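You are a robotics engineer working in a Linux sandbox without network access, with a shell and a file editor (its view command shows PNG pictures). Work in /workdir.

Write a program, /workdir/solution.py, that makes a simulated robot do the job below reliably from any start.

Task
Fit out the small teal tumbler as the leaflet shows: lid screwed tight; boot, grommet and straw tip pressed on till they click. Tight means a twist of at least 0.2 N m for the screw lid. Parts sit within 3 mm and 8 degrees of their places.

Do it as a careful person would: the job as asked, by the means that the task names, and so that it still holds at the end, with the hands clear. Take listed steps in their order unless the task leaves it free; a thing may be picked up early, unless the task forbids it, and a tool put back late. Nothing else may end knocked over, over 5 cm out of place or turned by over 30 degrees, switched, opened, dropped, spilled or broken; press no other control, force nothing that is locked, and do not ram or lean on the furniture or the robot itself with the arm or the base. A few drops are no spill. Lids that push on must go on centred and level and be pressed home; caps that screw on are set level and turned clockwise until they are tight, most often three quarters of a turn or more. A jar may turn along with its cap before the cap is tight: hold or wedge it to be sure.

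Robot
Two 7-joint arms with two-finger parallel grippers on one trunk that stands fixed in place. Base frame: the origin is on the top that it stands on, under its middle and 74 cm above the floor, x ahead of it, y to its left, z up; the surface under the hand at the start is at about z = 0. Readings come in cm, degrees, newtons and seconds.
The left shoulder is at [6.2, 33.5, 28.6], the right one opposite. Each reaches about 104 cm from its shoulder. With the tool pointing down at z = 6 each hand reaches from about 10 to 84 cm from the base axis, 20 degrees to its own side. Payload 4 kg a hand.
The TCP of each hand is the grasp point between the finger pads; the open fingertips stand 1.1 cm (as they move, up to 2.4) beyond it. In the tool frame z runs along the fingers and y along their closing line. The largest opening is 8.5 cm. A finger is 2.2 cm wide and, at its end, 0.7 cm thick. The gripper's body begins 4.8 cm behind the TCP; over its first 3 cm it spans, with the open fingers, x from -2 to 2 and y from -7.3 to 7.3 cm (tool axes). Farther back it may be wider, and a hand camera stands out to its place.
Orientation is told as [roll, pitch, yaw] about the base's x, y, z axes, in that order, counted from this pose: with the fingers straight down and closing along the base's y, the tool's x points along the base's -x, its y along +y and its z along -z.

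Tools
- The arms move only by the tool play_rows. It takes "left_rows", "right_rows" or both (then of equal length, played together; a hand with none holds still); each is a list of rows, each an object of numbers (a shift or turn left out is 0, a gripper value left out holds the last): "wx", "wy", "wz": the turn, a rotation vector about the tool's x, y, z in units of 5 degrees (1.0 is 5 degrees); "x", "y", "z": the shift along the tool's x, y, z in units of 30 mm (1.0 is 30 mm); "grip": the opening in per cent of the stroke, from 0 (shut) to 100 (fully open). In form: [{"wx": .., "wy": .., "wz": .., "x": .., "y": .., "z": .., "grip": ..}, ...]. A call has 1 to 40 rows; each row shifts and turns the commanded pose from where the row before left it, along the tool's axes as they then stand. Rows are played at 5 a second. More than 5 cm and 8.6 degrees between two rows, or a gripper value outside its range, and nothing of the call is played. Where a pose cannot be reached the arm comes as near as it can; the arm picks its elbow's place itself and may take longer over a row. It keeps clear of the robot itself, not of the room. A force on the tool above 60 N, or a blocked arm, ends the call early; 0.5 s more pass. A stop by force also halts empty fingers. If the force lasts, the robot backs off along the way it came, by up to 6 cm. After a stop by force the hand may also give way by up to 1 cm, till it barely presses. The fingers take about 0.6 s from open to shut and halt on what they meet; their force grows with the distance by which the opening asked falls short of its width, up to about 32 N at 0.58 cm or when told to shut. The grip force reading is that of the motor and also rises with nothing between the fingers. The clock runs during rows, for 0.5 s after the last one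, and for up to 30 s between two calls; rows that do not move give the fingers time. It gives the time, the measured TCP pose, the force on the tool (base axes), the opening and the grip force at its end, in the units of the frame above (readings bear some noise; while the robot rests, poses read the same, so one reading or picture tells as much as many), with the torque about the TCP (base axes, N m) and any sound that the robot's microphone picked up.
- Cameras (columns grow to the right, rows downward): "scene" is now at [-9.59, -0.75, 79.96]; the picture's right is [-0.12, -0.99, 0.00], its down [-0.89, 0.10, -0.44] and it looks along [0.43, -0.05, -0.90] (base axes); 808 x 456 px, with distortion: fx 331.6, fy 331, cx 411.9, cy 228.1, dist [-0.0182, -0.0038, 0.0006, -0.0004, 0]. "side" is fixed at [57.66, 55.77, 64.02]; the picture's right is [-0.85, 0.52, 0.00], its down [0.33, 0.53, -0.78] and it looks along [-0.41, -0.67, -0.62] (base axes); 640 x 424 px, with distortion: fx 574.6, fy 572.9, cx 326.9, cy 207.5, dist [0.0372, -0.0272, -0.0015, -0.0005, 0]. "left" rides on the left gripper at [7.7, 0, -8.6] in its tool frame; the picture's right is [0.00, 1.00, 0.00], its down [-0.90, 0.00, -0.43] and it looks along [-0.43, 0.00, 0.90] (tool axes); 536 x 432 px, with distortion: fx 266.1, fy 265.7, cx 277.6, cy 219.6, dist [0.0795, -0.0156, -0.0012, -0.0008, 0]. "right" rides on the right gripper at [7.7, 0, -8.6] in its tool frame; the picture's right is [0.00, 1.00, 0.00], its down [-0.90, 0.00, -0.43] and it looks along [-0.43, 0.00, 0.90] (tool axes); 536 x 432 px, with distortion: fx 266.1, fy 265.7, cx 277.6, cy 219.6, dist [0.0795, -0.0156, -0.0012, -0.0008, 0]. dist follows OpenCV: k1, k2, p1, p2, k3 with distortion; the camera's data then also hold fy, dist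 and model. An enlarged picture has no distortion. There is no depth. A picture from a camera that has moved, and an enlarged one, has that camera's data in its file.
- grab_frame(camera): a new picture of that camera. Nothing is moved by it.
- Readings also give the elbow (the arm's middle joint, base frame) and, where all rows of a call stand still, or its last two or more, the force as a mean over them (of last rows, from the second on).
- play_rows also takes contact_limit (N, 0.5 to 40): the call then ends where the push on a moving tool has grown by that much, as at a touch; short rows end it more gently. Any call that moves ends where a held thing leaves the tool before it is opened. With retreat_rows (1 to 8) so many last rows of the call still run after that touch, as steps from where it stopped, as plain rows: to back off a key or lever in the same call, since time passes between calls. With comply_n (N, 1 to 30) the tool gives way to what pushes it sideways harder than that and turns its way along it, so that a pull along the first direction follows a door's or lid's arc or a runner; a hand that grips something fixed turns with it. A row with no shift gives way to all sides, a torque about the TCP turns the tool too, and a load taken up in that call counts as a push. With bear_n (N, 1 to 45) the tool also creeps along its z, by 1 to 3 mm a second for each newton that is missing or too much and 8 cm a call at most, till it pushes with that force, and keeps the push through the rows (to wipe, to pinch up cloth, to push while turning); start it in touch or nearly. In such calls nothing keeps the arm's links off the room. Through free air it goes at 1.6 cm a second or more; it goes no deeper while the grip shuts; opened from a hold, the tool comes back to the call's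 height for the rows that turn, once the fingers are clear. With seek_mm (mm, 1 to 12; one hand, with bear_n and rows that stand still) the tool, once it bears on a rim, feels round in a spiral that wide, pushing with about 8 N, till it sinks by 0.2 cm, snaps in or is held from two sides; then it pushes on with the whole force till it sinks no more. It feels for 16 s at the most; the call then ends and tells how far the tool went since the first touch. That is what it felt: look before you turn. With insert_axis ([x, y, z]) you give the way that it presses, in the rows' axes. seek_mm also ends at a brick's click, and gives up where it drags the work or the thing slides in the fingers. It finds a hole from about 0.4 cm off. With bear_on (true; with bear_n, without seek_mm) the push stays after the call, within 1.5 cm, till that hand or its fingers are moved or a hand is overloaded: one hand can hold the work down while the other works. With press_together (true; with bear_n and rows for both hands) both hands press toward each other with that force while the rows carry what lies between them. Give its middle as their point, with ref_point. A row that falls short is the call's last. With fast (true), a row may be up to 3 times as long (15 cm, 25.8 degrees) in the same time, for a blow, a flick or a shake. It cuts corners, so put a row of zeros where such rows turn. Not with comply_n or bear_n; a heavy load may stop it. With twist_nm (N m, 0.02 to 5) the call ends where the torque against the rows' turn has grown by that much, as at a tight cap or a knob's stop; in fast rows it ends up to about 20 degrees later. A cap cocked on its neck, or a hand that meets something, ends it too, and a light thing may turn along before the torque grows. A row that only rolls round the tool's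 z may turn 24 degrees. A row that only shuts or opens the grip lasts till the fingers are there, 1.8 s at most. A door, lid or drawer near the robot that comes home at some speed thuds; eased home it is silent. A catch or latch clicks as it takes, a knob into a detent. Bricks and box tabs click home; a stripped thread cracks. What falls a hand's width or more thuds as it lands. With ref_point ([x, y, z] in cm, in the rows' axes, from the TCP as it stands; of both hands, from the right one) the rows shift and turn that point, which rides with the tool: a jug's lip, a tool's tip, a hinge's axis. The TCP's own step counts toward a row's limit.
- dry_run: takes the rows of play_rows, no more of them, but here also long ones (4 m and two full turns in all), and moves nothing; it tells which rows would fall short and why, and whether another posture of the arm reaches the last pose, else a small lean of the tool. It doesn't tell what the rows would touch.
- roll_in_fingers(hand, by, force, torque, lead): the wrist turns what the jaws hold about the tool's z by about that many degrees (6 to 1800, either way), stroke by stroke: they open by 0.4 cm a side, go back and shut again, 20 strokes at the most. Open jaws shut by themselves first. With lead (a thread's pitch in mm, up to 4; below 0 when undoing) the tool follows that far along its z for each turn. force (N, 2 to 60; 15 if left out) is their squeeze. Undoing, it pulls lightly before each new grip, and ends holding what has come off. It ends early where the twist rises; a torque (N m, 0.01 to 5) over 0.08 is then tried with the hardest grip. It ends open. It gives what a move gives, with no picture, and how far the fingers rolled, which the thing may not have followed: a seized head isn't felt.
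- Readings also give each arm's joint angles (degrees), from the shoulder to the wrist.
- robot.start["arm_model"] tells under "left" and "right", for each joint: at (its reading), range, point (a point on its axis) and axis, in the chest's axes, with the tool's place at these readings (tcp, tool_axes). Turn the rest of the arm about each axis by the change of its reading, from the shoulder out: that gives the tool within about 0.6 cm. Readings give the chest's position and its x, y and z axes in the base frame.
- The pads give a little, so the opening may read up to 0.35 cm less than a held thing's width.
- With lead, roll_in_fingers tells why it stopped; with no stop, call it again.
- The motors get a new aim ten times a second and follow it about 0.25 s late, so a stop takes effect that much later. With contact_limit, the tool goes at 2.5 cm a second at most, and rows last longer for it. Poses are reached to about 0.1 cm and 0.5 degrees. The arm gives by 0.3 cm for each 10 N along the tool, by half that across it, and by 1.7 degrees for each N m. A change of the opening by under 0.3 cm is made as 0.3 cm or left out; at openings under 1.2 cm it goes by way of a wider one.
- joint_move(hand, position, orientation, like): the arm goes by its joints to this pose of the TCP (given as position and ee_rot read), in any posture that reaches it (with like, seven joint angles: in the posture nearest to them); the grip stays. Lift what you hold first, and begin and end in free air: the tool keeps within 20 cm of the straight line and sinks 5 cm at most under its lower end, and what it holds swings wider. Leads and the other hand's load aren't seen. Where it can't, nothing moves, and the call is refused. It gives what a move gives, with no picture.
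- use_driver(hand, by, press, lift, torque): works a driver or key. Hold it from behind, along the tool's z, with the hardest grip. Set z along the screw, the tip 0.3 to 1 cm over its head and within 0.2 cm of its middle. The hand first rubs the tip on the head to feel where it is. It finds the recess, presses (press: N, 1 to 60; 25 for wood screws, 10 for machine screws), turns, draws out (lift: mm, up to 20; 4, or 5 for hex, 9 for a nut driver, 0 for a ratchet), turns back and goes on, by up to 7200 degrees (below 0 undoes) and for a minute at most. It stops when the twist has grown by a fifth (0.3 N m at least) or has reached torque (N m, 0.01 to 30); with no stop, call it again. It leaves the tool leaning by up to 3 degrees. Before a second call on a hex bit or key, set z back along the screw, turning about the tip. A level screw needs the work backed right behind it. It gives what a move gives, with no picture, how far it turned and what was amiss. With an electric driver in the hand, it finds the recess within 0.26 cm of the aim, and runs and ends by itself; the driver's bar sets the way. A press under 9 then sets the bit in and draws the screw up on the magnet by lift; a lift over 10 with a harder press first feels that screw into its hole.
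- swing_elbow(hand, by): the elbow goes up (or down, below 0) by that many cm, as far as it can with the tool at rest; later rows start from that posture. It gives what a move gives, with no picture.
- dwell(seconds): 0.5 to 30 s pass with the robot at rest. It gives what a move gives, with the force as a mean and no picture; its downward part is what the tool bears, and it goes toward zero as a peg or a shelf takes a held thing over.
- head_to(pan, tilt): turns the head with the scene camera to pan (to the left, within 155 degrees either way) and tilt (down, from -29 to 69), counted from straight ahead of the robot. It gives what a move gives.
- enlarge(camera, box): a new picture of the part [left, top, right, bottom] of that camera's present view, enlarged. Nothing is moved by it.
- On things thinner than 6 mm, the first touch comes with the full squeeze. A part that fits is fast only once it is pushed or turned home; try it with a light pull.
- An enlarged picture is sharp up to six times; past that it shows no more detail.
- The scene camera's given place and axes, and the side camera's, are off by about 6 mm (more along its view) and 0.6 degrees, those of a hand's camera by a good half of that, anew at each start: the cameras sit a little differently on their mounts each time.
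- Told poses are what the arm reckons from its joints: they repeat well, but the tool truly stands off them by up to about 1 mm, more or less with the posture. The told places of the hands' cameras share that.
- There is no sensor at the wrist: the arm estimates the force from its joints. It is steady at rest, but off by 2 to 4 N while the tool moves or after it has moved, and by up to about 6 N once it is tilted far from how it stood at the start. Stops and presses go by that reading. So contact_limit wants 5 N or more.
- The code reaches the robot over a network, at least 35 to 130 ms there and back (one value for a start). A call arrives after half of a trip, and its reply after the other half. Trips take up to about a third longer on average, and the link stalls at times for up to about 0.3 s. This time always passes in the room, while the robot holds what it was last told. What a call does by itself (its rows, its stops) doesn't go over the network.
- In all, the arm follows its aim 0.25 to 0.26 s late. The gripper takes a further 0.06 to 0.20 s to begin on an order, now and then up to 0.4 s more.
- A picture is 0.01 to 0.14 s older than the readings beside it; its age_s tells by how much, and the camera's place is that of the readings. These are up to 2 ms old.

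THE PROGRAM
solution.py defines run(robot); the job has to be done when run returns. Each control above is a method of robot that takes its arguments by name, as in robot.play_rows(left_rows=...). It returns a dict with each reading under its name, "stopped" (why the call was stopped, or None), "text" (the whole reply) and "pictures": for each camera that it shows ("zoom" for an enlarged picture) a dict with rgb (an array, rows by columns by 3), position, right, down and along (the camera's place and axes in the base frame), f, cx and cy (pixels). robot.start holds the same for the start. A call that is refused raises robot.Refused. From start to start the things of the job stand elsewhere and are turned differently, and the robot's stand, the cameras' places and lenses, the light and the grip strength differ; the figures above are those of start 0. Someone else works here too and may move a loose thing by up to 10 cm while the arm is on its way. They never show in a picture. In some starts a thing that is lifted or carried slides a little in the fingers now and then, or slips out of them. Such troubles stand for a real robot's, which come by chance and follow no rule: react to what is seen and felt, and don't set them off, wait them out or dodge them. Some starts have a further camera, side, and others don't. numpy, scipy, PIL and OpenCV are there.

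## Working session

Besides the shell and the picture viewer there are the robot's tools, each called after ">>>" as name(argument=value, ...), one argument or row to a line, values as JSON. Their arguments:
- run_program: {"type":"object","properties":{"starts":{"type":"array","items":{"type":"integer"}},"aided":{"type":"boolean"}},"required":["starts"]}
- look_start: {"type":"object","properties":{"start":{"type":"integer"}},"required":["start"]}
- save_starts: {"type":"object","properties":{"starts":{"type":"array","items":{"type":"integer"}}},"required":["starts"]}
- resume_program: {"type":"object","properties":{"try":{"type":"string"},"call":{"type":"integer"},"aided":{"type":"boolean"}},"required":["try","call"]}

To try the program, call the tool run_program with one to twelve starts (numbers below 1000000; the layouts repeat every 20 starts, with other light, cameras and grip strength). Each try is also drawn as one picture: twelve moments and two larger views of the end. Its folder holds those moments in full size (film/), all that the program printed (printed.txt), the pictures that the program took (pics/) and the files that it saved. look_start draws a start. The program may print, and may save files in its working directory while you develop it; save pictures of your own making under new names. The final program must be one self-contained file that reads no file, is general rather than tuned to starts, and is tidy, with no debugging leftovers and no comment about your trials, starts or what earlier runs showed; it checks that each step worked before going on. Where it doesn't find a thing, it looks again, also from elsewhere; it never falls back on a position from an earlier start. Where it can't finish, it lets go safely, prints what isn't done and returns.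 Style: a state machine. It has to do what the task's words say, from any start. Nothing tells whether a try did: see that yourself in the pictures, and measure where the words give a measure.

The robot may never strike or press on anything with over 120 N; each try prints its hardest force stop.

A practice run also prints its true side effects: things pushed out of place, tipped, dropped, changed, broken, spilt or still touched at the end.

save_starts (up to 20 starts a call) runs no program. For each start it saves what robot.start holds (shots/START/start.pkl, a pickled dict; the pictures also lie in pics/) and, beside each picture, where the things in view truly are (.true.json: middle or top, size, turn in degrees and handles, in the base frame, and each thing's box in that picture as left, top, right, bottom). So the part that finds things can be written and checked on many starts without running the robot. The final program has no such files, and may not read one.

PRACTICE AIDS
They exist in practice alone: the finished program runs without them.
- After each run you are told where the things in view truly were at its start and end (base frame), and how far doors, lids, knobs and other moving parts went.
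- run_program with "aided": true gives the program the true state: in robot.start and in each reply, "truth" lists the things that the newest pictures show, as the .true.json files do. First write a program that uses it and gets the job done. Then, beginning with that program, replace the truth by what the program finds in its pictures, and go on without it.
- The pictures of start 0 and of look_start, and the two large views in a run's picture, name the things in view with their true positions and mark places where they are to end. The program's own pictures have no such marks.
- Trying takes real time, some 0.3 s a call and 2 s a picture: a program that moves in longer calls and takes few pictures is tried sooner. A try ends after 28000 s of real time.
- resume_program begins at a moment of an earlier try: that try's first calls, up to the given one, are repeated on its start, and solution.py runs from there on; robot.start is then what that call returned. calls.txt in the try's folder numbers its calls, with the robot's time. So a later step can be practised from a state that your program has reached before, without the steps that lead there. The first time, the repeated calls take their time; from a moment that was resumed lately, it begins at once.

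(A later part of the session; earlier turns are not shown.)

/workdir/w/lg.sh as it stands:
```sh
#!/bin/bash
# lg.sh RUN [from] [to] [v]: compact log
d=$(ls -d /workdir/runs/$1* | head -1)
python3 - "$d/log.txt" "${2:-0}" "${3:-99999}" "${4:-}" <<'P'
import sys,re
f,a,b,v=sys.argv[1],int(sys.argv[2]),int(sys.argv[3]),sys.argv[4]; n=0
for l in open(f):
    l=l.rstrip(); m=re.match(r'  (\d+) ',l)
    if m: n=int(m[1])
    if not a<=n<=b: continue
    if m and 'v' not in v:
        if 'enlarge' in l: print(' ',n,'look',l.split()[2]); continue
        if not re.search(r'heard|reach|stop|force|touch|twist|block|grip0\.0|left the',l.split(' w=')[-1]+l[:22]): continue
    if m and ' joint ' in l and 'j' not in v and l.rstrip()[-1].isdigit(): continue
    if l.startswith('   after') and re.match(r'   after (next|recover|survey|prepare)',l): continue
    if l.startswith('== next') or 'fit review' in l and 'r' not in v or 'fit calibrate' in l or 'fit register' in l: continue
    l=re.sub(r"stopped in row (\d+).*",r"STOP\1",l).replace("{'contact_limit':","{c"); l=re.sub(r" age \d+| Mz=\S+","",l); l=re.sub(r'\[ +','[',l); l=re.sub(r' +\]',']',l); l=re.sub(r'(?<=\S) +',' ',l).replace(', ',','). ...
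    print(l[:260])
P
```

```bash
cd /workdir; w/lg.sh 039_start414 20 40 r| grep -E 'look_for 0|align|==|after|!!|register|review' | cut -c1-150; w/lg.sh 039_start414 160 182 r| cut -c1-170
```

```text
== survey boot [21]
     fit align score 0.16 shown 0.52 step [2.44 1.53 -0.] [-0. -0. -0.62]
     look_for 0.60 boot at [18.01 8.7 1.26] err [0.91 -3.1 -0.04] tilt 13.2/0
     look_for 0.74 tumbler at [32.16 23.6 2.49] err [1.06 -2.8 -2.11] tilt 86.2/90
     look_for 0.64 handle at [18.65 24.18 5.86] err [0.55 -3.62 -0.04] tilt 5.2/0
     look_for 0.81 seal at [19.44 34.25 2.09] err [0.84 -3.45 -0.81] tilt 5.3/0
     look_for 0.82 lid at [31.27 -11.06 0.92] err [1.27 -2.26 -1.88] tilt 3.1/0
     look_for 0.73 grommet at [19.11 -3.93 1.94] err [0.91 -2.43 -0.06] tilt 0.4/0
     look_for 0.85 straw at [26.76 -16.01 9.02] err [0.76 -1.81 -0.08] tilt 1.1/0
     look_for 0.72 daisy at [17.75 -9.04 3.07] err [1.05 -2.24 -0.13] tilt 1.2/0
     look_for 0.85 tip at [16.25 -14.14 3.91] err [1.15 -2.04 0.01] tilt 4.5/0
== inspect boot [28]
     fit review:board score 0.31 shown 0.15 step [0.08 1.95 0.] [-0. 0.01 -1.93]
     fit review:board score 0.68 shown 0.26 step [-1.45 1.97 -0.] [-0. -0.01 -0.68]
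     fit review:handle score 0.34 shown 0.05 step [0.94 -0.07 0.] [0. -0. 0.2]
     fit review:grommet score 0.28 shown 1.00 step [-0.73 1.87 -0.] [0. -0. 0.]
     look_for 0.80 boot at [17.01 11.67 1.2] err [-0.09 -0.13 -0.1] tilt 0.1/0
!! boot: it lies elsewhere
   after inspect cpu 1.8: boot at [16.99 11.66 1.27] err [-0.11 -0.14 -0.03] tilt 0.0/0
== inspect boot [33]
     fit review:board score 0.32 shown 0.22 step [0.15 1.85 0.] [-0. 0. 0.06]
     fit review:board score 0.71 shown 0.22 step [0.32 0.89 -0.] [-0. -0.01 -0.1]
     fit review:post score 0.00 shown 0.01 step [0. 0. 0.] [0. -0. 0.]
     fit review:handle score 0.70 shown 0.05 step [-0.37 -0.19 -0.] [-0. -0. -0.11]
     look_for 0.81 boot at [17.09 11.67 1.2] err [-0.01 -0.13 -0.1] tilt 0.1/0
   after inspect cpu 1.9: boot at [17.06 11.66 1.27] err [-0.04 -0.14 -0.03] tilt 0.0/0
== inspect tumbler [36]
     fit review:board score 0.09 shown 0.53 step [0.34 1.57 0.] [0. 0. -0.24]
     fit review:post score 0.29 shown 0.24 step [-1.89 1.47 0.] [-0. 0. -0.]
     fit review:leaflet score 0.66 shown 0.15 step [2.16 1.83 0.] [0.01 -0. -0.71]
     fit review:handle score 0.15 shown 0.64 step [1.21 -0.66 -0.] [0. -0. -0.05]
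     look_for 0.74 tumbler at [31.09 26.18 4.71] err [-0.01 -0.22 0.11] tilt 89.1/90
!! tumbler: it lies elsewhere
   after inspect cpu 2.8: tumbler at [31.07 26.18 4.7] err [-0.03 -0.22 0.1] tilt 90.0/90
== inspect tumbler [40]
  163 look left
     fit cup_shift score 0.58 shown 0.82 step [0.03 0.08 0.01] [-0.03 -0.01 0.]
     fit <genexpr>:handle score 0.43 shown 0.70 step [0. -0. 0.06] [-0.11 0.14 0.19]
     fit <genexpr>:handle score 0.63 shown 0.70 step [-0.23 0.01 0.16] [-0.51 0.58 -8.43]
     look_on_cup handle at [16.78 10.38 8.67] err [-0.02 -0.12 0.27] tilt 0.8/0
   after check cpu 0.8: handle at [16.82 10.44 8.51] err [0.02 -0.06 0.11] tilt 0.0/0
== inspect seal [163]
  168 look left
     fit review:board score 0.25 shown 0.37 step [0.46 1.87 -0.] [0. -0. -0.34]
     fit review:post score 0.10 shown 0.95 step [-1.54 -0.53 0.] [0. 0. -0.]
     fit look_for:seal score 0.07 shown 1.00 step [-0.23 -0.17 0.13] [0.04 0. -0.]
     look_for 0.82 seal at [18.52 37.77 2.8] err [-0.08 0.07 -0.1] tilt 0.7/0
     fit settled:seal score 0.47 shown 1.00 step [-0. -0.16 0.] [-0. 0. 0.]
     fit settled:seal score 0.43 shown 0.47 step [-0.01 0.57 -0.] [-0. 0. 0.]
!! seal: it lies elsewhere
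   after inspect cpu 1.9: seal at [18.52 37.77 2.8] err [-0.08 0.07 -0.1] tilt 0.7/0
== inspect seal [168]
  171 look left
     fit review:board score 0.32 shown 0.35 step [0.53 1.56 -0.] [-0.01 -0. -0.27]
     fit review:post score 0.07 shown 0.27 step [-0.82 -0.66 0.] [0. -0. -0.]
     fit look_for:seal score 0.83 shown 1.00 step [0.09 0. 0.03] [0.07 -0.1 0.07]
     look_for 0.80 seal at [18.59 37.76 2.8] err [-0.01 0.06 -0.1] tilt 0.6/0
     fit settled:seal score 0.53 shown 1.00 step [-0.1 0.09 0.] [-0. 0. 0.]
     fit settled:seal score 0.49 shown 0.44 step [-0.04 0.47 -0.] [-0. 0. 0.]
   after inspect cpu 1.7: seal at [18.59 37.76 2.8] err [-0.01 0.06 -0.1] tilt 0.6/0
== pick seal [171]
  179 look right
     fit pick:seal score 0.83 shown 0.87 step [-0.08 -0.03 0.01] [0.67 0. -0.]
  181 r n7 t=316.1 p=[18.65,35.43,7.36] r=[0.2,-15.5,152.1] F=[0.1,0.4,1.5] w=2.48 T[18.6,37.7,2.9]/0 T[17.4,11.8,6.8]/0 {c 7} STOP3
   after pick cpu 0.5: seal at [18.5 37.73 2.81] err [-0.1 0.03 -0.09] tilt 0.5/0
!! seal: the right hand fell short: STOP3
== recover seal [181]
```

```bash
cd /workdir; ls; wc -l src/*.py; cat build.sh; ls w | head -100
```

```text
__pycache__
build.sh
dev
mont.py
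pics
runs
shots
show.sh
solution.py
src
start0
w
    20 src/00_head.py
    90 src/10_geometry.py
   107 src/20_kinematics.py
   184 src/30_shapes.py
   219 src/40_vision.py
   186 src/42_things.py
    93 src/44_find.py
   299 src/46_room.py
   339 src/50_arm.py
   292 src/60_plans.py
   617 src/70_job.py
  2446 total
#!/bin/bash
# build.sh [dev [RUN:CALL|- [stop expression] [extra file]]]
cd /workdir; cat src/*.py > solution.py
if [ "$1" = dev ]; then
  cat dev/harness.py >> solution.py
  if [ -n "$2" ] && [ "$2" != - ]; then
    f=$(ls -t runs/${2%:*}*/state_$(printf %04d ${2#*:})_*.pkl | head -1); echo $f
    python3 -c "import zlib,base64,sys; print('\n_RESUME =',base64.b64encode(zlib.compress(open('$f','rb').read())))" >> solution.py
  fi
  [ -n "$3" ] && printf '\n_STOP = """%s"""\n' "$3" >> solution.py
  [ -n "$4" ] && cat "$4" >> solution.py
fi
python3 -m py_compile solution.py && wc -l solution.py
a.png
a1.py
a2.py
all.txt
b.png
cal.pkl
cal.py
dm.py
e.py
e1.py
e2.py
e27.py
e28.py
e29.py
e3.py
e30.py
e31.py
e32.py
e33.py
e34.py
e35.py
e4.py
e5.py
ed.py
fm.py
grid.png
hues.pkl
k.py
lay.py
leaf.png
lg.sh
m.png
m1.png
pm.py
s1.py
s2.py
s3.py
s4.py
s5.py
src_before_027
src_before_032
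st.py
stat.py
t1.py
t10.py
t11.py
t12.py
t13.py
t14.py
t15.py
t16.py
t17.py
t18.py
t19.py
t2.py
t20.py
t21.py
t22.py
t23.py
t24.py
t25.py
t26.py
t27.py
t28.py
t29.py
t3.py
t4.py
t5.py
t6.py
t7.py
t8.py
t9.py
topview.py
truthlib.py
vt.py
vw.py
x.py
```

```bash
cd /workdir; cat src/70_job.py
```

```text
# --------------------------------------------------------------------------- the job

State = enum.Enum('State', 'PREPARE SURVEY SEARCH NEXT INSPECT SWEEP PICK HAND_OVER LINE_UP '
                           'INSERT PRESS STRAIGHTEN RUN_DOWN TIGHTEN CHECK STRIP LAY_DOWN RECOVER FINISH GIVE_UP END')
HEAD_PANS = (0, 0, 12, -12)
SEARCH_SPOTS = [(x, y, 0) for x in (18, 38) for y in (-32, -16, 0, 16, 32)]       # y from between the boards
PATIENCE = 12               # troubles with one part before the job is given up
LID_START = 0.45            # how far above its place the lid sits on the thread's start
PECKS = [(0, 0), (.14, 0), (-.14, 0), (0, .14), (0, -.14)]      # tried in turn where a part catches
TWISTS = (0.3, 0.45)        # N m, with a margin over the 0.2 that the lid needs


class Job:
    """The state machine. Each state is a method that returns the next state."""

    def __init__(self, robot):
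        self.link, self.room = Link(robot), Room()
        self.arms = [Arm(self.link, side, self.room) for side in SIDES]
        self.arms[0].other, self.arms[1].other = self.arms[::-1]
        self.state = State.PREPARE
        self.scene_error = np.eye(4)        # how the scene camera truly sits
        self.part = self.room.parts[0]      # the part in work ...
        self.arm = self.arms[0]             # ... and the arm that works on it
        self.place = np.eye(4)              # where the lined-up part is to go
        self.entry = 0.                     # how far above that it enters, and ...
        self.mouth = np.zeros(2)            # ... how far aside
        self.catches = self.pinches = 0
        self.stripping = False              # do parts have to come off, as the straw stands on its head?
        self.unsure = False                 # has one look shown a fault that a second has to confirm?
        self.clicks = 0                     # clicks heard before this part came near its place
        self.tight = False
        self.troubles = 0
        self.doubts = []

    def run(self):
        while self.state is not State.END:
            for arm in self.arms:
                arm.whim = min(self.troubles, 4.)
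            try:
                self.state = getattr(self, self.state.name.lower())()
            except (Trouble, ValueError) as trouble:
                self.complain(trouble)
                self.state = State.RECOVER
            if self.troubles > PATIENCE and self.state not in (State.FINISH, State.END):
                self.state = State.GIVE_UP
        left = [part.name for part in self.room.parts if not part.fitted]
        print('Not done: ' + ', '.join(left) if left else 'The tumbler is fitted out.')

    def complain(self, trouble):
        print(f'{self.part.name}: {trouble}')
        self.troubles += 1

    # ---- getting to know the table

    def prepare(self):
        for arm in self.arms:
            arm.rest()
        for arm in self.arms:
            arm.calibrate()
        return State.SURVEY

    def survey(self):
        """Finds what is missing with the scene camera."""
        room = self.room
        for arm in self.arms:
            arm.rest()
        self.link.call('head_to', pan=HEAD_PANS[self.troubles % len(HEAD_PANS)], tilt=64)
        scene = Camera(self.link, 'scene')
        scene.error = self.scene_error
        whole = scene.look(scene.first_place, [(10, 55, 0), (10, -55, 0), (80, 0, 32)], 6.)
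        if not room.fixtures_stand(whole):
            room.find_fixtures(whole)
            boards = sorted(room.boards, key=lambda board: -board.pose[1, 3])
            views = [arm.look(around(board.middle(), 15.)) for arm, board in zip(self.arms, boards)]
            whole.camera = room.align(views) @ whole.camera
        scene.error = self.scene_error = inv(scene.first_place) @ whole.camera
        half = np.array([(10, 21, 2), (29, -9, 2), (29, 51, 2), (43, 21, 19)])
        views = [scene.look(scene.first_place, half * (1, sign, 1), 6.) for sign in SIDES.values()]
        boot = room.named['boot']
        if room.fitted() and not room.find_cup(views):
            if room.stack() != [boot]:
                raise Trouble('the tumbler is not seen standing')
            boot.fitted = False
        if room.stack() == [boot]:
            boot.fitted = self.boot_is_ready(slack=1.5)
        taken = room.stack() + [arm.part for arm in self.arms] + [part for part in room.mistakes if part.pose is None]
        room.survey(views, [part for part in room.parts if part not in taken])
        return State.NEXT

    def lost(self):
        """The parts that have to be found now: the one in work, and tall ones that an arm might hit."""
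        held = [arm.part for arm in self.arms]
        return [part for part in self.room.parts
                if part.pose is None and part not in held and (part is self.part or part.top > 10)]

    def search(self):
        """Looks for a lost part from above, all over the table, with the hand cameras."""
        room, part = self.room, self.lost()[0]
        spots = list(SEARCH_SPOTS + room.middle() * (0, 1, 0)) + [part.foot] * part.foot.any().item()
        for spot in sorted(spots, key=lambda spot: norm(spot - part.foot)):
            arm = self.look_down(spot, (21., 25., 30.))
            fit = room.look_for(part, [arm.look(around(spot, 14.))], part.rests, count=6)
            if fit and fit.merit > 0.45:
                room.note(part, room.settled(part, fit))
                return State.NEXT
        room.mistakes.clear()
        if part is self.part:
            self.suspect_on_cup()
        raise Trouble(f'the {part.name} is nowhere to be seen')

    def suspect_on_cup(self):
        """Has the part in work looked for on the tumbler, where it may have dropped."""
        if self.room.fitted():
            self.place, self.entry = socket(self.room, self.part)
            self.part.pose, self.room.placed = self.place.copy(), self.part

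    def look_down(self, point, heights, part=None):
        arm, joints, tool = plan_look(self.room, self.arms, point, heights, part)
        arm.other.rest()
        arm.travel(joints, tool)
        arm.grip(STROKE)
        return arm

    def next(self):
        left = [part for part in self.room.parts if not part.fitted]
        if not left:
            return State.FINISH
        if left[0] is not self.part:
            self.part, self.doubts = left[0], []
            self.troubles = self.catches = self.pinches = 0
        laden = [arm for arm in self.arms if arm.part]
        if laden:
            self.arm = laden[0]
            return State.LINE_UP if self.arm.part is self.part and not self.stripping else State.LAY_DOWN
        if self.stripping:
            return State.STRIP
        if self.room.placed:
            return State.CHECK
        return State.SEARCH if self.lost() else State.INSPECT

    def inspect(self):
        """Measures from above how the part lies."""
        room, part = self.room, self.part
        middle = part.middle()
        self.arm = arm = self.look_down(np.r_[middle[:2], part.heights(part.pose).max()], (7.5, 11., 16.), part)
        wide = arm.look(around(middle, part.radius + 7))
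        room.review(wide, middle, [part])
        for reach in (2. + part.radius / 2, 13.):
            fit = room.look_for(part, [wide], part.rests, (middle, reach), count=8)
            if fit and fit.merit > 0.3 and part.radius < 2.5:
                spot = part.middle(fit.pose)
                fit = room.look_for(part, [arm.look(around(spot, 3.), 6.)], part.rests, (spot, 2.), count=10)
            if fit and fit.merit > 0.42:
                break
        else:
            room.mistakes.setdefault(part, []).append(middle)
            part.pose = None
            raise Trouble('it is not where it was seen')
        room.note(part, room.settled(part, fit))
        part.mark(part.pose)
        if norm(part.middle() - middle) > 3:
            self.complain('it lies elsewhere')
            return State.INSPECT
        if part.name == 'boot' and self.boot_is_ready():
            part.pose, part.fitted = upright(part.pose, 0.), True
            return State.NEXT
        return State.PICK

    def boot_is_ready(self, slack=0.5):
        """Does the boot stand on the table, with room to work all round?"""
        boot = self.room.named['boot']
        x, y, z = spot = boot.pose[:3, 3]
        if between(boot.pose[:3, 2], UP) > 5 or abs(z) > 0.5:
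            return False
        here, best = self.room.crowding(np.array([spot, socket(self.room, boot)[0][:3, 3]]), 3., [boot])
        return 15 < x < 42 and abs(y) < 31 and here < best + slack

    # ---- taking a part

    def pick(self):
        room, part = self.room, self.part
        way = plan_pick(room, self.arms, part, self.doubts)
        if way is None:
            self.complain('no hand can take it where it lies')
            return State.CHECK if room.placed else State.SWEEP
        self.doubts.append(way)
        self.arm = arm = way.arm
        arm.other.rest()
        arm.grip(way.grasp.opening)
        arm.travel(way.joints, way.start)
        view = arm.look(around(carry(way.pose, part.hull), 1.))
        for slack in [at_rest(way.pose, .3)] * (not room.placed) + [(.3, .3, .3, 3., 3., 3.)]:
            fit = refit(part, way.pose, [view], slack, room.screens([part]), 2000, 0.3)
            if fit.merit > 0.4:
                break
        else:
            raise Trouble('it has moved')
        tool = fit.pose @ way.grip
        part.pose = fit.pose
        arm.move(tool @ shift(z=-norm(way.start[:3, 3] - tool[:3, 3])))
        arm.move(tool, step=0.5, contact_limit=7)
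        arm.take(part, way.grasp, inv(arm.pose) @ fit.pose)
        lift = (self.entry + 3) * UP if room.placed else self.way_out(arm)
        part.pose = room.placed = None
        arm.move(shift(*lift) @ arm.aim, step=0.5, contact_limit=15)
        if not arm.holds():
            raise Trouble('it slipped out of the fingers')
        return State.NEXT if way.fits or self.stripping else State.HAND_OVER

    def sweep(self):
        """Pushes the part to a freer place with shut fingertips."""
        arm, joints, (above, behind, _, end, _) = plan_sweep(self.room, self.arms, self.part)
        arm.other.rest()
        arm.grip(0)
        arm.travel(joints, above)
        if not arm.feel(behind, 0.3):
            arm.feel(end, 0.4)
            self.part.pose = shift(*(arm.pose - behind)[:2, 3]) @ self.part.pose
            self.part.mark(self.part.pose)
        arm.glide(shift(z=3.) @ arm.aim)
        return State.INSPECT

    def way_out(self, arm):
        """The lift that keeps the part and the hand farthest from their neighbours."""
        lifts = np.concatenate([[4 * UP], spin(np.tile([1.5, 4.], (8, 1)), np.arange(8) * np.pi / 4)])
        if arm.part.in_holder():
            return lifts[0]
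        steps = shift(*np.moveaxis(lifts[:, None] * np.array([.3, .6, 1.])[:, None], -1, 0))
        gaps = gap_to_solids(place_balls(steps @ arm.pose, arm.tool_balls()), self.room.solids([arm.part]))
        return lifts[np.argmax(np.minimum(gaps, 1.).mean(1) + 0.1 * (lifts[:, 0] ** 2 + lifts[:, 1] ** 2 == 0))]

    def hand_over(self):
        """The other hand takes the part by its top."""
        giver, taker, part = self.arm, self.arm.other, self.part
        giver.see_hold(giver.look(giver.load_points()))
        plan = plan_meeting(self.room, giver, 5.)
        if plan is None:
            return State.LAY_DOWN
        giver.travel(plan.joints[giver], plan.poses[giver])
        taker.grip(plan.way.grasp.opening)
        taker.travel(plan.joints[taker], plan.poses[taker])
        if not giver.holds():
            raise Trouble('it slipped out of the fingers')
        giver.see_hold(taker.look(giver.load_points()), (.25, .25, .25))
        pose = giver.pose @ giver.hold @ plan.way.flip
        taker.move(pose @ plan.way.grip @ shift(z=-3))
        taker.move(pose @ plan.way.grip, step=0.5, contact_limit=8)
        taker.take(part, plan.way.grasp, inv(taker.pose) @ pose)
        self.arm = taker
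        giver.let_go()
        giver.back_off(6)
        return State.LINE_UP

    # ---- putting it on

    def line_up(self):
        """Brings the part over its place, and corrects for what the camera shows."""
        room, arm, part = self.room, self.arm, self.part
        arm.other.rest()
        self.place, self.entry = socket(room, part)
        hover, joints, cost = plan_place(room, arm, part, arm.grasp, arm.hold, self.place, self.entry)
        if not np.isfinite(cost) or between(arm.hold[:3, 2], -UP) > 40:
            return State.HAND_OVER
        self.place = self.place @ turn('z', azimuth((hover @ arm.hold)[:3, 0]))
        self.clicks = self.link.clicks
        arm.travel(joints, hover)
        self.mouth = np.zeros(2)
        for first, gap in ((True, HOVER), (False, HOVER if part.name in ('lid', 'daisy') else 1.2)):    # these hide more
            arm.move(self.tool_over(self.entry + gap))
            if not arm.holds():
                raise Trouble('it slipped out of the fingers')
            mouth = around(self.place[:3, 3] + (self.entry - 0.5) * UP, 3.8)
            whole = first or part.top < 5
            view = arm.look(np.r_[mouth, arm.load_points()] if whole else mouth, 5.)
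            if whole:
                arm.see_hold(view)
            if room.fitted():
                self.see_place(view, arm.load(), 0.6 if first else 0.15)
        return State.INSERT

    def tool_over(self, height):
        """The tool's pose that holds the part level at that height over its place."""
        hold = self.arm.hold
        aside = self.mouth * np.clip(height - self.entry + 2, 0, 1)
        return shift(*aside, height) @ self.place @ inv(levelled(hold, hold[:3, 3], 1.5))

    def see_cup(self, view, screens, slack):
        """Corrects the tumbler's place by a hand camera's view."""
        self.room.move_cup(self.room.cup_shift(view, screens, slack))
        self.place[:2, 3] = self.room.named['boot'].pose[:2, 3]

    def see_lean(self, view, parts, screens):
        """Measures how the straw, with the tip if that is among the parts, leans. Tells whether it is there."""
        axes = shift(*self.room.named['grommet'].middle())
        fit = Fit(figures(parts), np.eye(4), [view], axes,
                  (.02, .02, .01, 3., 3., 0.), screens + self.room.screens(parts)).search().polish()
        for part in parts if fit.score > 0.5 else ():
            part.pose = fit.pose @ part.pose
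        return fit.score > 0.3 or fit.shown < 0.2

    def see_place(self, view, screens, slack):
        self.see_cup(view, screens, slack)
        straw = self.room.named['straw']
        if straw.fitted:
            if not self.see_lean(view, [straw], screens):
                raise Trouble('the straw is not where it was')
            self.mouth = carry(straw.pose, straw.top * UP[None])[0, :2] - self.place[:2, 3]

    def height(self):
        """How far the held part is above its place."""
        return (self.arm.pose @ self.arm.hold)[2, 3] - self.place[2, 3]

    def clicked(self):
        return self.link.clicks > self.clicks

    def insert(self):
        """Lowers the part till it bears, and presses a push fit home."""
        arm, part = self.arm, self.part
        first_touch = LID_START if part.name == 'lid' else 0.5 if part.click is not None else 0.
        peck = shift(*arm.aim[:2, :2] @ PECKS[self.catches % len(PECKS)])
        aside = peck @ arm.poise(peck @ self.tool_over(self.entry + 0.4 + part.slant / 20), arm.hold[:3, 3])
        if part.slant:
            self.hook_over(aside)
        for height, step in ((self.entry - 1., 0.2), (first_touch + 0.7, 0.5), (-0.5, 0.2)):
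            if not 0 <= height < 0.6 and height < self.height() and arm.feel(aside @ self.tool_over(height), step):
                break
        if not arm.holds():
            raise Trouble('it slipped out of the fingers')
        if self.height() < first_touch + 0.35 and part.click is not None:
            self.push(arm, 24.)
        if not self.clicked() and self.height() > (first_touch + 0.35 if part.click is None else 0.3):
            self.catches += 1
            self.complain('it catches on the way in')
            arm.glide(aside @ self.tool_over(self.entry + 2), step=1.)
            return State.LINE_UP if self.catches % len(PECKS) else State.LAY_DOWN
        part.pose = shift(*self.mouth * (part.name == 'tip'), first_touch * (not self.clicked())) @ self.place
        self.room.placed = part if part.name != 'boot' else None
        arm.let_go(30.)
        arm.glide(shift(z=max(4., self.entry + 2) if part.top < 10 else 4.) @ arm.aim, step=1.)
        self.troubles += not self.room.placed
        return State.CHECK if self.room.placed else State.INSPECT

    def hook_over(self, aside):
        """Brings a ring down over the neck with one side low, so that it cannot catch on the rim."""
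        for height, ahead in ((0.8, 0.25), (0.05, 0.25), (0., -0.12), (-0.55, -0.12)):
            tool = aside @ self.tool_over(self.entry + height)
            ring = frame((tool @ self.arm.hold)[:3, 3], UP, tool[:3, 0])
            if self.arm.feel(ring @ shift(ahead) @ turn('y', self.part.slant) @ inv(ring) @ tool, 0.25):
                return

    def push(self, arm, most):
        """Presses down in small steps till the click comes."""
        for _ in range(14):
            if self.clicked() or arm.reading('force')[2] > most:
                break
            arm.glide(shift(z=-0.12) @ arm.aim)

    def press(self):
        """Presses a push fit home with the fingertips on its top."""
        part = self.part
        opening = max(0., 2 * part.click - PAD_THICKNESS)
        tools = shift(*part.pose[:3, 3]) @ shift(z=part.top + fingertip(opening)) @ turn('z', SPINS) @ HANG
        runs = shift(z=[2., -1.]) @ tools[:, None]
        solids = self.room.solids(self.room.stack())
        arm, index, joints = best_arm(self.arms, runs, 0 * SPINS, solids, 'press it', travel=1 / 50)
        self.arm = arm
        arm.other.rest()
        arm.grip(opening)
        arm.travel(joints, runs[index, 0])
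        arm.glide(runs[index, 1], step=0.2, contact_limit=6)
        self.push(arm, 36.)
        home = arm.pose[2, 3] < self.place[2, 3] + part.top + fingertip(opening) + 0.2
        arm.move(runs[index, 0])
        if not self.clicked():
            self.stripping = home and part.name == 'tip'
            raise Trouble('it does not click')
        part.pose = shift(*part.pose[:2, 3], self.place[2, 3])
        return State.CHECK

    def check(self):
        """Looks whether the part sits as it should."""
        room, part = self.room, self.part
        top = max(part.heights(part.pose).max(), self.place[2, 3] + self.entry)
        self.arm = arm = self.look_down(np.r_[part.pose[:2, 3], top], (5., 8., 12.), part)
        view = arm.look(around(np.r_[part.pose[:2, 3], top - 2], 7. if part.name == 'handle' else 4.5))
        self.see_cup(view, part.figure(), 0.4)
        stem = {'straw': [part], 'tip': [room.named['straw'], part]}.get(part.name)
        if stem:
            self.see_lean(view, stem, [])
        if part.name in ('straw', 'daisy'):
            self.see_handle()
        if not (self.clicked() and part.click is not None):
            pose = room.look_on_cup(part, view)
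            fault = 'it is not seen in its place' if pose is None else self.fault(pose)
            self.unsure = bool(fault) and not self.unsure
            if fault:
                self.complain(fault)
            if self.unsure:
                return State.CHECK
            part.pose = pose
            if pose is None:
                room.placed = None
                return State.SURVEY
            if fault:
                return State.PICK
        if part.click is not None and not self.clicked():
            return State.PRESS
        if part.name == 'lid' and not self.tight:
            return State.RUN_DOWN if part.pose[2, 3] > self.place[2, 3] + 0.2 else State.TIGHTEN
        part.pose = shift(z=self.place[2, 3] - part.pose[2, 3]) @ part.pose
        if not stem:
            part.pose = upright(shift(*self.place[:3, 3] - part.pose[:3, 3]) @ part.pose, self.place[2, 3])
        elif self.pinches < 3 and between(stem[0].pose[:3, 2], UP) > (2.2 if self.pinches or part is stem[0] else 0):
            return State.STRAIGHTEN
        part.fitted, room.placed = True, None
        return State.NEXT

    def fault(self, pose):
        """What is wrong, if anything, with the part sitting on the tumbler in that pose."""
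        part, offset = self.part, pose[:3, 3] - self.place[:3, 3]
        home = self.tight if part.name == 'lid' else part.click is None
        if between(pose[:3, 2], UP) > 7.5:
            return 'it sits askew'
        if offset[2] > (0.28 if home else 0.8):
            return 'it sits too high'
        if norm(offset[:2]) > {'straw': 2., 'tip': 0.7}.get(part.name, 0.28):
            return 'it sits off centre'
        if part.name == 'daisy' and abs(wrap(azimuth((inv(self.room.named['handle'].pose) @ pose)[:3, 0]), 60)) > 5:
            return 'no petal points along the handle'
        return None

    def straighten(self):
        """Stands the straw upright by two pinches, crosswise and centred on the tumbler's axis."""
        room, part = self.room, self.part
        self.pinches += 1
        height = (17.9 if part.name == 'tip' else 15.6) + fingertip(1.)
        tools = shift(*self.place[:2, 3], height) @ turn('z', SPINS) @ HANG
        runs = tools[:, None] @ np.array([shift(z=-5.), np.eye(4), turn('z', 90)])
        solids = room.solids(room.stack())
        arm, index, joints = best_arm(self.arms, runs, 0 * SPINS, solids, 'stand the straw upright', travel=1 / 50)
        self.arm = arm
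        arm.other.rest()
        arm.grip(4.)
        arm.travel(joints, runs[index, 0])
        seen = []
        for tool in runs[index, 1:]:
            arm.move(shift(z=0.6) @ tool, step=1.)
            self.see_cup(arm.look(around(room.named['grommet'].middle(), 4.)), part.figure(), 0.15)
            seen.append(complex(*self.place[:2, 3]))
        axis = (seen[1] + 1j * seen[0]) / (1 + 1j)      # the camera's error has turned with the hand
        for tool in runs[index, :0:-1]:
            tool[:2, 3] = axis.real, axis.imag
            arm.poise(tool, 1.5 * UP)
            arm.grip(0)
            arm.grip(4.)
        arm.back_off(5)
        for piece in (room.named['straw'], part):
            piece.pose = shift(*self.place[:2, 3], self.place[2, 3] + piece.seat - part.seat)
        return State.CHECK

    # ---- the lid

    def run_down(self):
        """Screws the lid down; the tumbler turns along at the end."""
        for _ in range(2):
            self.turn_lid(STROKE_ANGLE)
        self.see_handle()
        return State.TIGHTEN

    def turn_lid(self, sweep):
        """Turns the lid clockwise in one stroke of the wrist, bearing on it."""
        lid = self.part
        arm, joints, start = plan_turn(self.room, self.arms, sweep)
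        self.arm = arm
        arm.other.rest()
        arm.grip(lid.grasps[0].opening)
        arm.travel(joints, start)
        self.onto_lid(arm)
        arm.take(lid, lid.grasps[0], inv(arm.pose) @ lid.pose)
        arm.play([{'wz': 2.}] * int(sweep / 10), bear_n=8)
        arm.aim = arm.pose
        lid.pose = shift(z=max(-LID_START / 2, self.place[2, 3] - lid.pose[2, 3])) @ lid.pose
        arm.let_go()
        arm.back_off(3.5)

    def onto_lid(self, arm):
        """Looks at the lid from just above it and comes down round it."""
        lid = self.part
        fit = refit(lid, lid.pose, [arm.look(around(lid.middle(), 4.))], (.4, .4, .05, .5, .5, 0.), tries=2000)
        if fit.merit < 0.35:
            raise Trouble('the tumbler is not where it was')
        self.room.move_cup(shift(*fit.step[:2]))
        goal = arm.aim @ shift(z=3.5)
        goal[:2, 3] = lid.pose[:2, 3]
        arm.move(goal @ shift(z=-2.5))
        arm.move(goal, step=0.5, contact_limit=7)

    def see_handle(self):
        """Finds where the handle points, as it may have turned."""
        room, handle = self.room, self.room.named['handle']
        top = max(part.heights(part.pose).max() for part in room.stack())
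        for _ in range(3):
            arm = self.look_down(np.r_[handle.pose[:2, 3], top], (5., 8., 12.), handle)
            view = arm.look(around(handle.pose[:3, 3] - 2 * UP, 7.5))
            aside = room.cup_shift(view, self.part.figure(), 0.4)
            pose = aim_bow(handle, aside @ handle.pose, view, room.screens([handle]))
            if pose is not None:
                handle.pose = shift(*handle.pose[:3, 3]) @ turn('z', azimuth(pose[:3, 0]))
                return
            handle.pose = handle.pose @ turn('z', 120)
        raise Trouble('the handle is not in sight')

    def tighten(self):
        """One hand steadies the tumbler while the other twists the lid tight."""
        room, lid, sweep = self.room, self.part, 48.
        plan = plan_tightening(room, self.arms, sweep)
        if plan is None:
            self.complain('the handle is in the way of a steadying hand')
            self.turn_lid(70.)
            self.see_handle()
            return State.TIGHTEN
        holder, turner = plan.holder, plan.holder.other
        turner.rest()
        holder.grip(7.8)
        holder.travel(plan.clasp_joints, plan.clasp[0])
        turner.grip(lid.grasps[0].opening)
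        turner.travel(plan.twist_joints, plan.twist[0])
        before = lid.pose[:3, 3]
        self.onto_lid(turner)
        clasp = shift(*lid.pose[:3, 3] - before) @ plan.clasp
        holder.move(clasp[0])
        holder.move(clasp[-1], step=0.5, contact_limit=8)
        if abs(holder.grip(0) - 5.7) > 0.5:
            raise Trouble('the steadying hand missed the tumbler')
        start = turner.aim
        for _ in range(12):
            turner.take(lid, lid.grasps[0], inv(turner.pose) @ lid.pose)
            self.tight = bool(turner.play([{'wz': 0.4}] * int(sweep / 2 - 6), twist_nm=TWISTS[0])['stopped'])
            if self.tight:
                turner.play([{'wz': 0.4}] * 6, twist_nm=TWISTS[1])
            turner.aim = turner.pose
            turner.let_go()
            if self.tight:
                break
            turner.move(start)
        holder.grip(7.8)
        holder.back_off(7)
        turner.back_off(4)
        turner.rest()
        holder.rest()
        if not self.tight:
            raise Trouble('it does not get tight')
        lid.pose = shift(*lid.pose[:2, 3], self.place[2, 3])
        return State.CHECK

    # ---- when something has gone wrong

    def strip(self):
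        """Takes the topmost part off again: the tip clicks on one end of the straw only."""
        self.part = part = self.room.placed = self.room.stack()[-1]
        part.fitted = False
        self.place, self.entry = socket(self.room, part)
        if part.name == 'straw':
            part.pose, self.stripping = part.pose @ part.flip, False
        return State.PICK

    def lay_down(self):
        self.troubles += 1
        self.put_down(self.arm)
        return State.NEXT

    def put_down(self, arm):
        """Puts the held part down at a free place."""
        arm.other.rest()
        joints, (above, down) = plan_lay(self.room, arm)
        arm.travel(joints, above)
        arm.feel(down, 0.25)
        arm.part.pose = arm.pose @ arm.hold
        arm.part.mark(arm.part.pose)
        arm.let_go()
        arm.back_off(5)

    def recover(self):
        """Frees the hands, so that the table can be looked at afresh."""
        room = self.room
        for arm in self.arms:
            arm.aim = arm.pose
            if arm.part and not room.placed and not arm.squeeze():
                arm.part.pose = None
                arm.part.mark(arm.pose @ arm.hold)
                if room.fitted() and norm(arm.part.foot[:2] - room.named['boot'].pose[:2, 3]) < 2.5:
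                    self.suspect_on_cup()
            if room.placed or not (arm.part and arm.holds()):
                arm.part = None
                arm.grip(max(arm.opening + 1.8, 3.))
        for arm in sorted(self.arms, key=lambda arm: arm.part is not None):
            arm.retreat()
        return State.SURVEY if all(arm.camera for arm in self.arms) else State.PREPARE

    def give_up(self):
        """Puts down whatever the hands hold."""
        for arm in self.arms * 3:
            with contextlib.suppress(Trouble):
                self.recover()
                if arm.part:
                    self.put_down(arm)
        return State.FINISH

    def finish(self):
        for arm in self.arms * 2:
            with contextlib.suppress(Trouble):
                arm.rest()
        return State.END


def run(robot):
    Job(robot).run()
```

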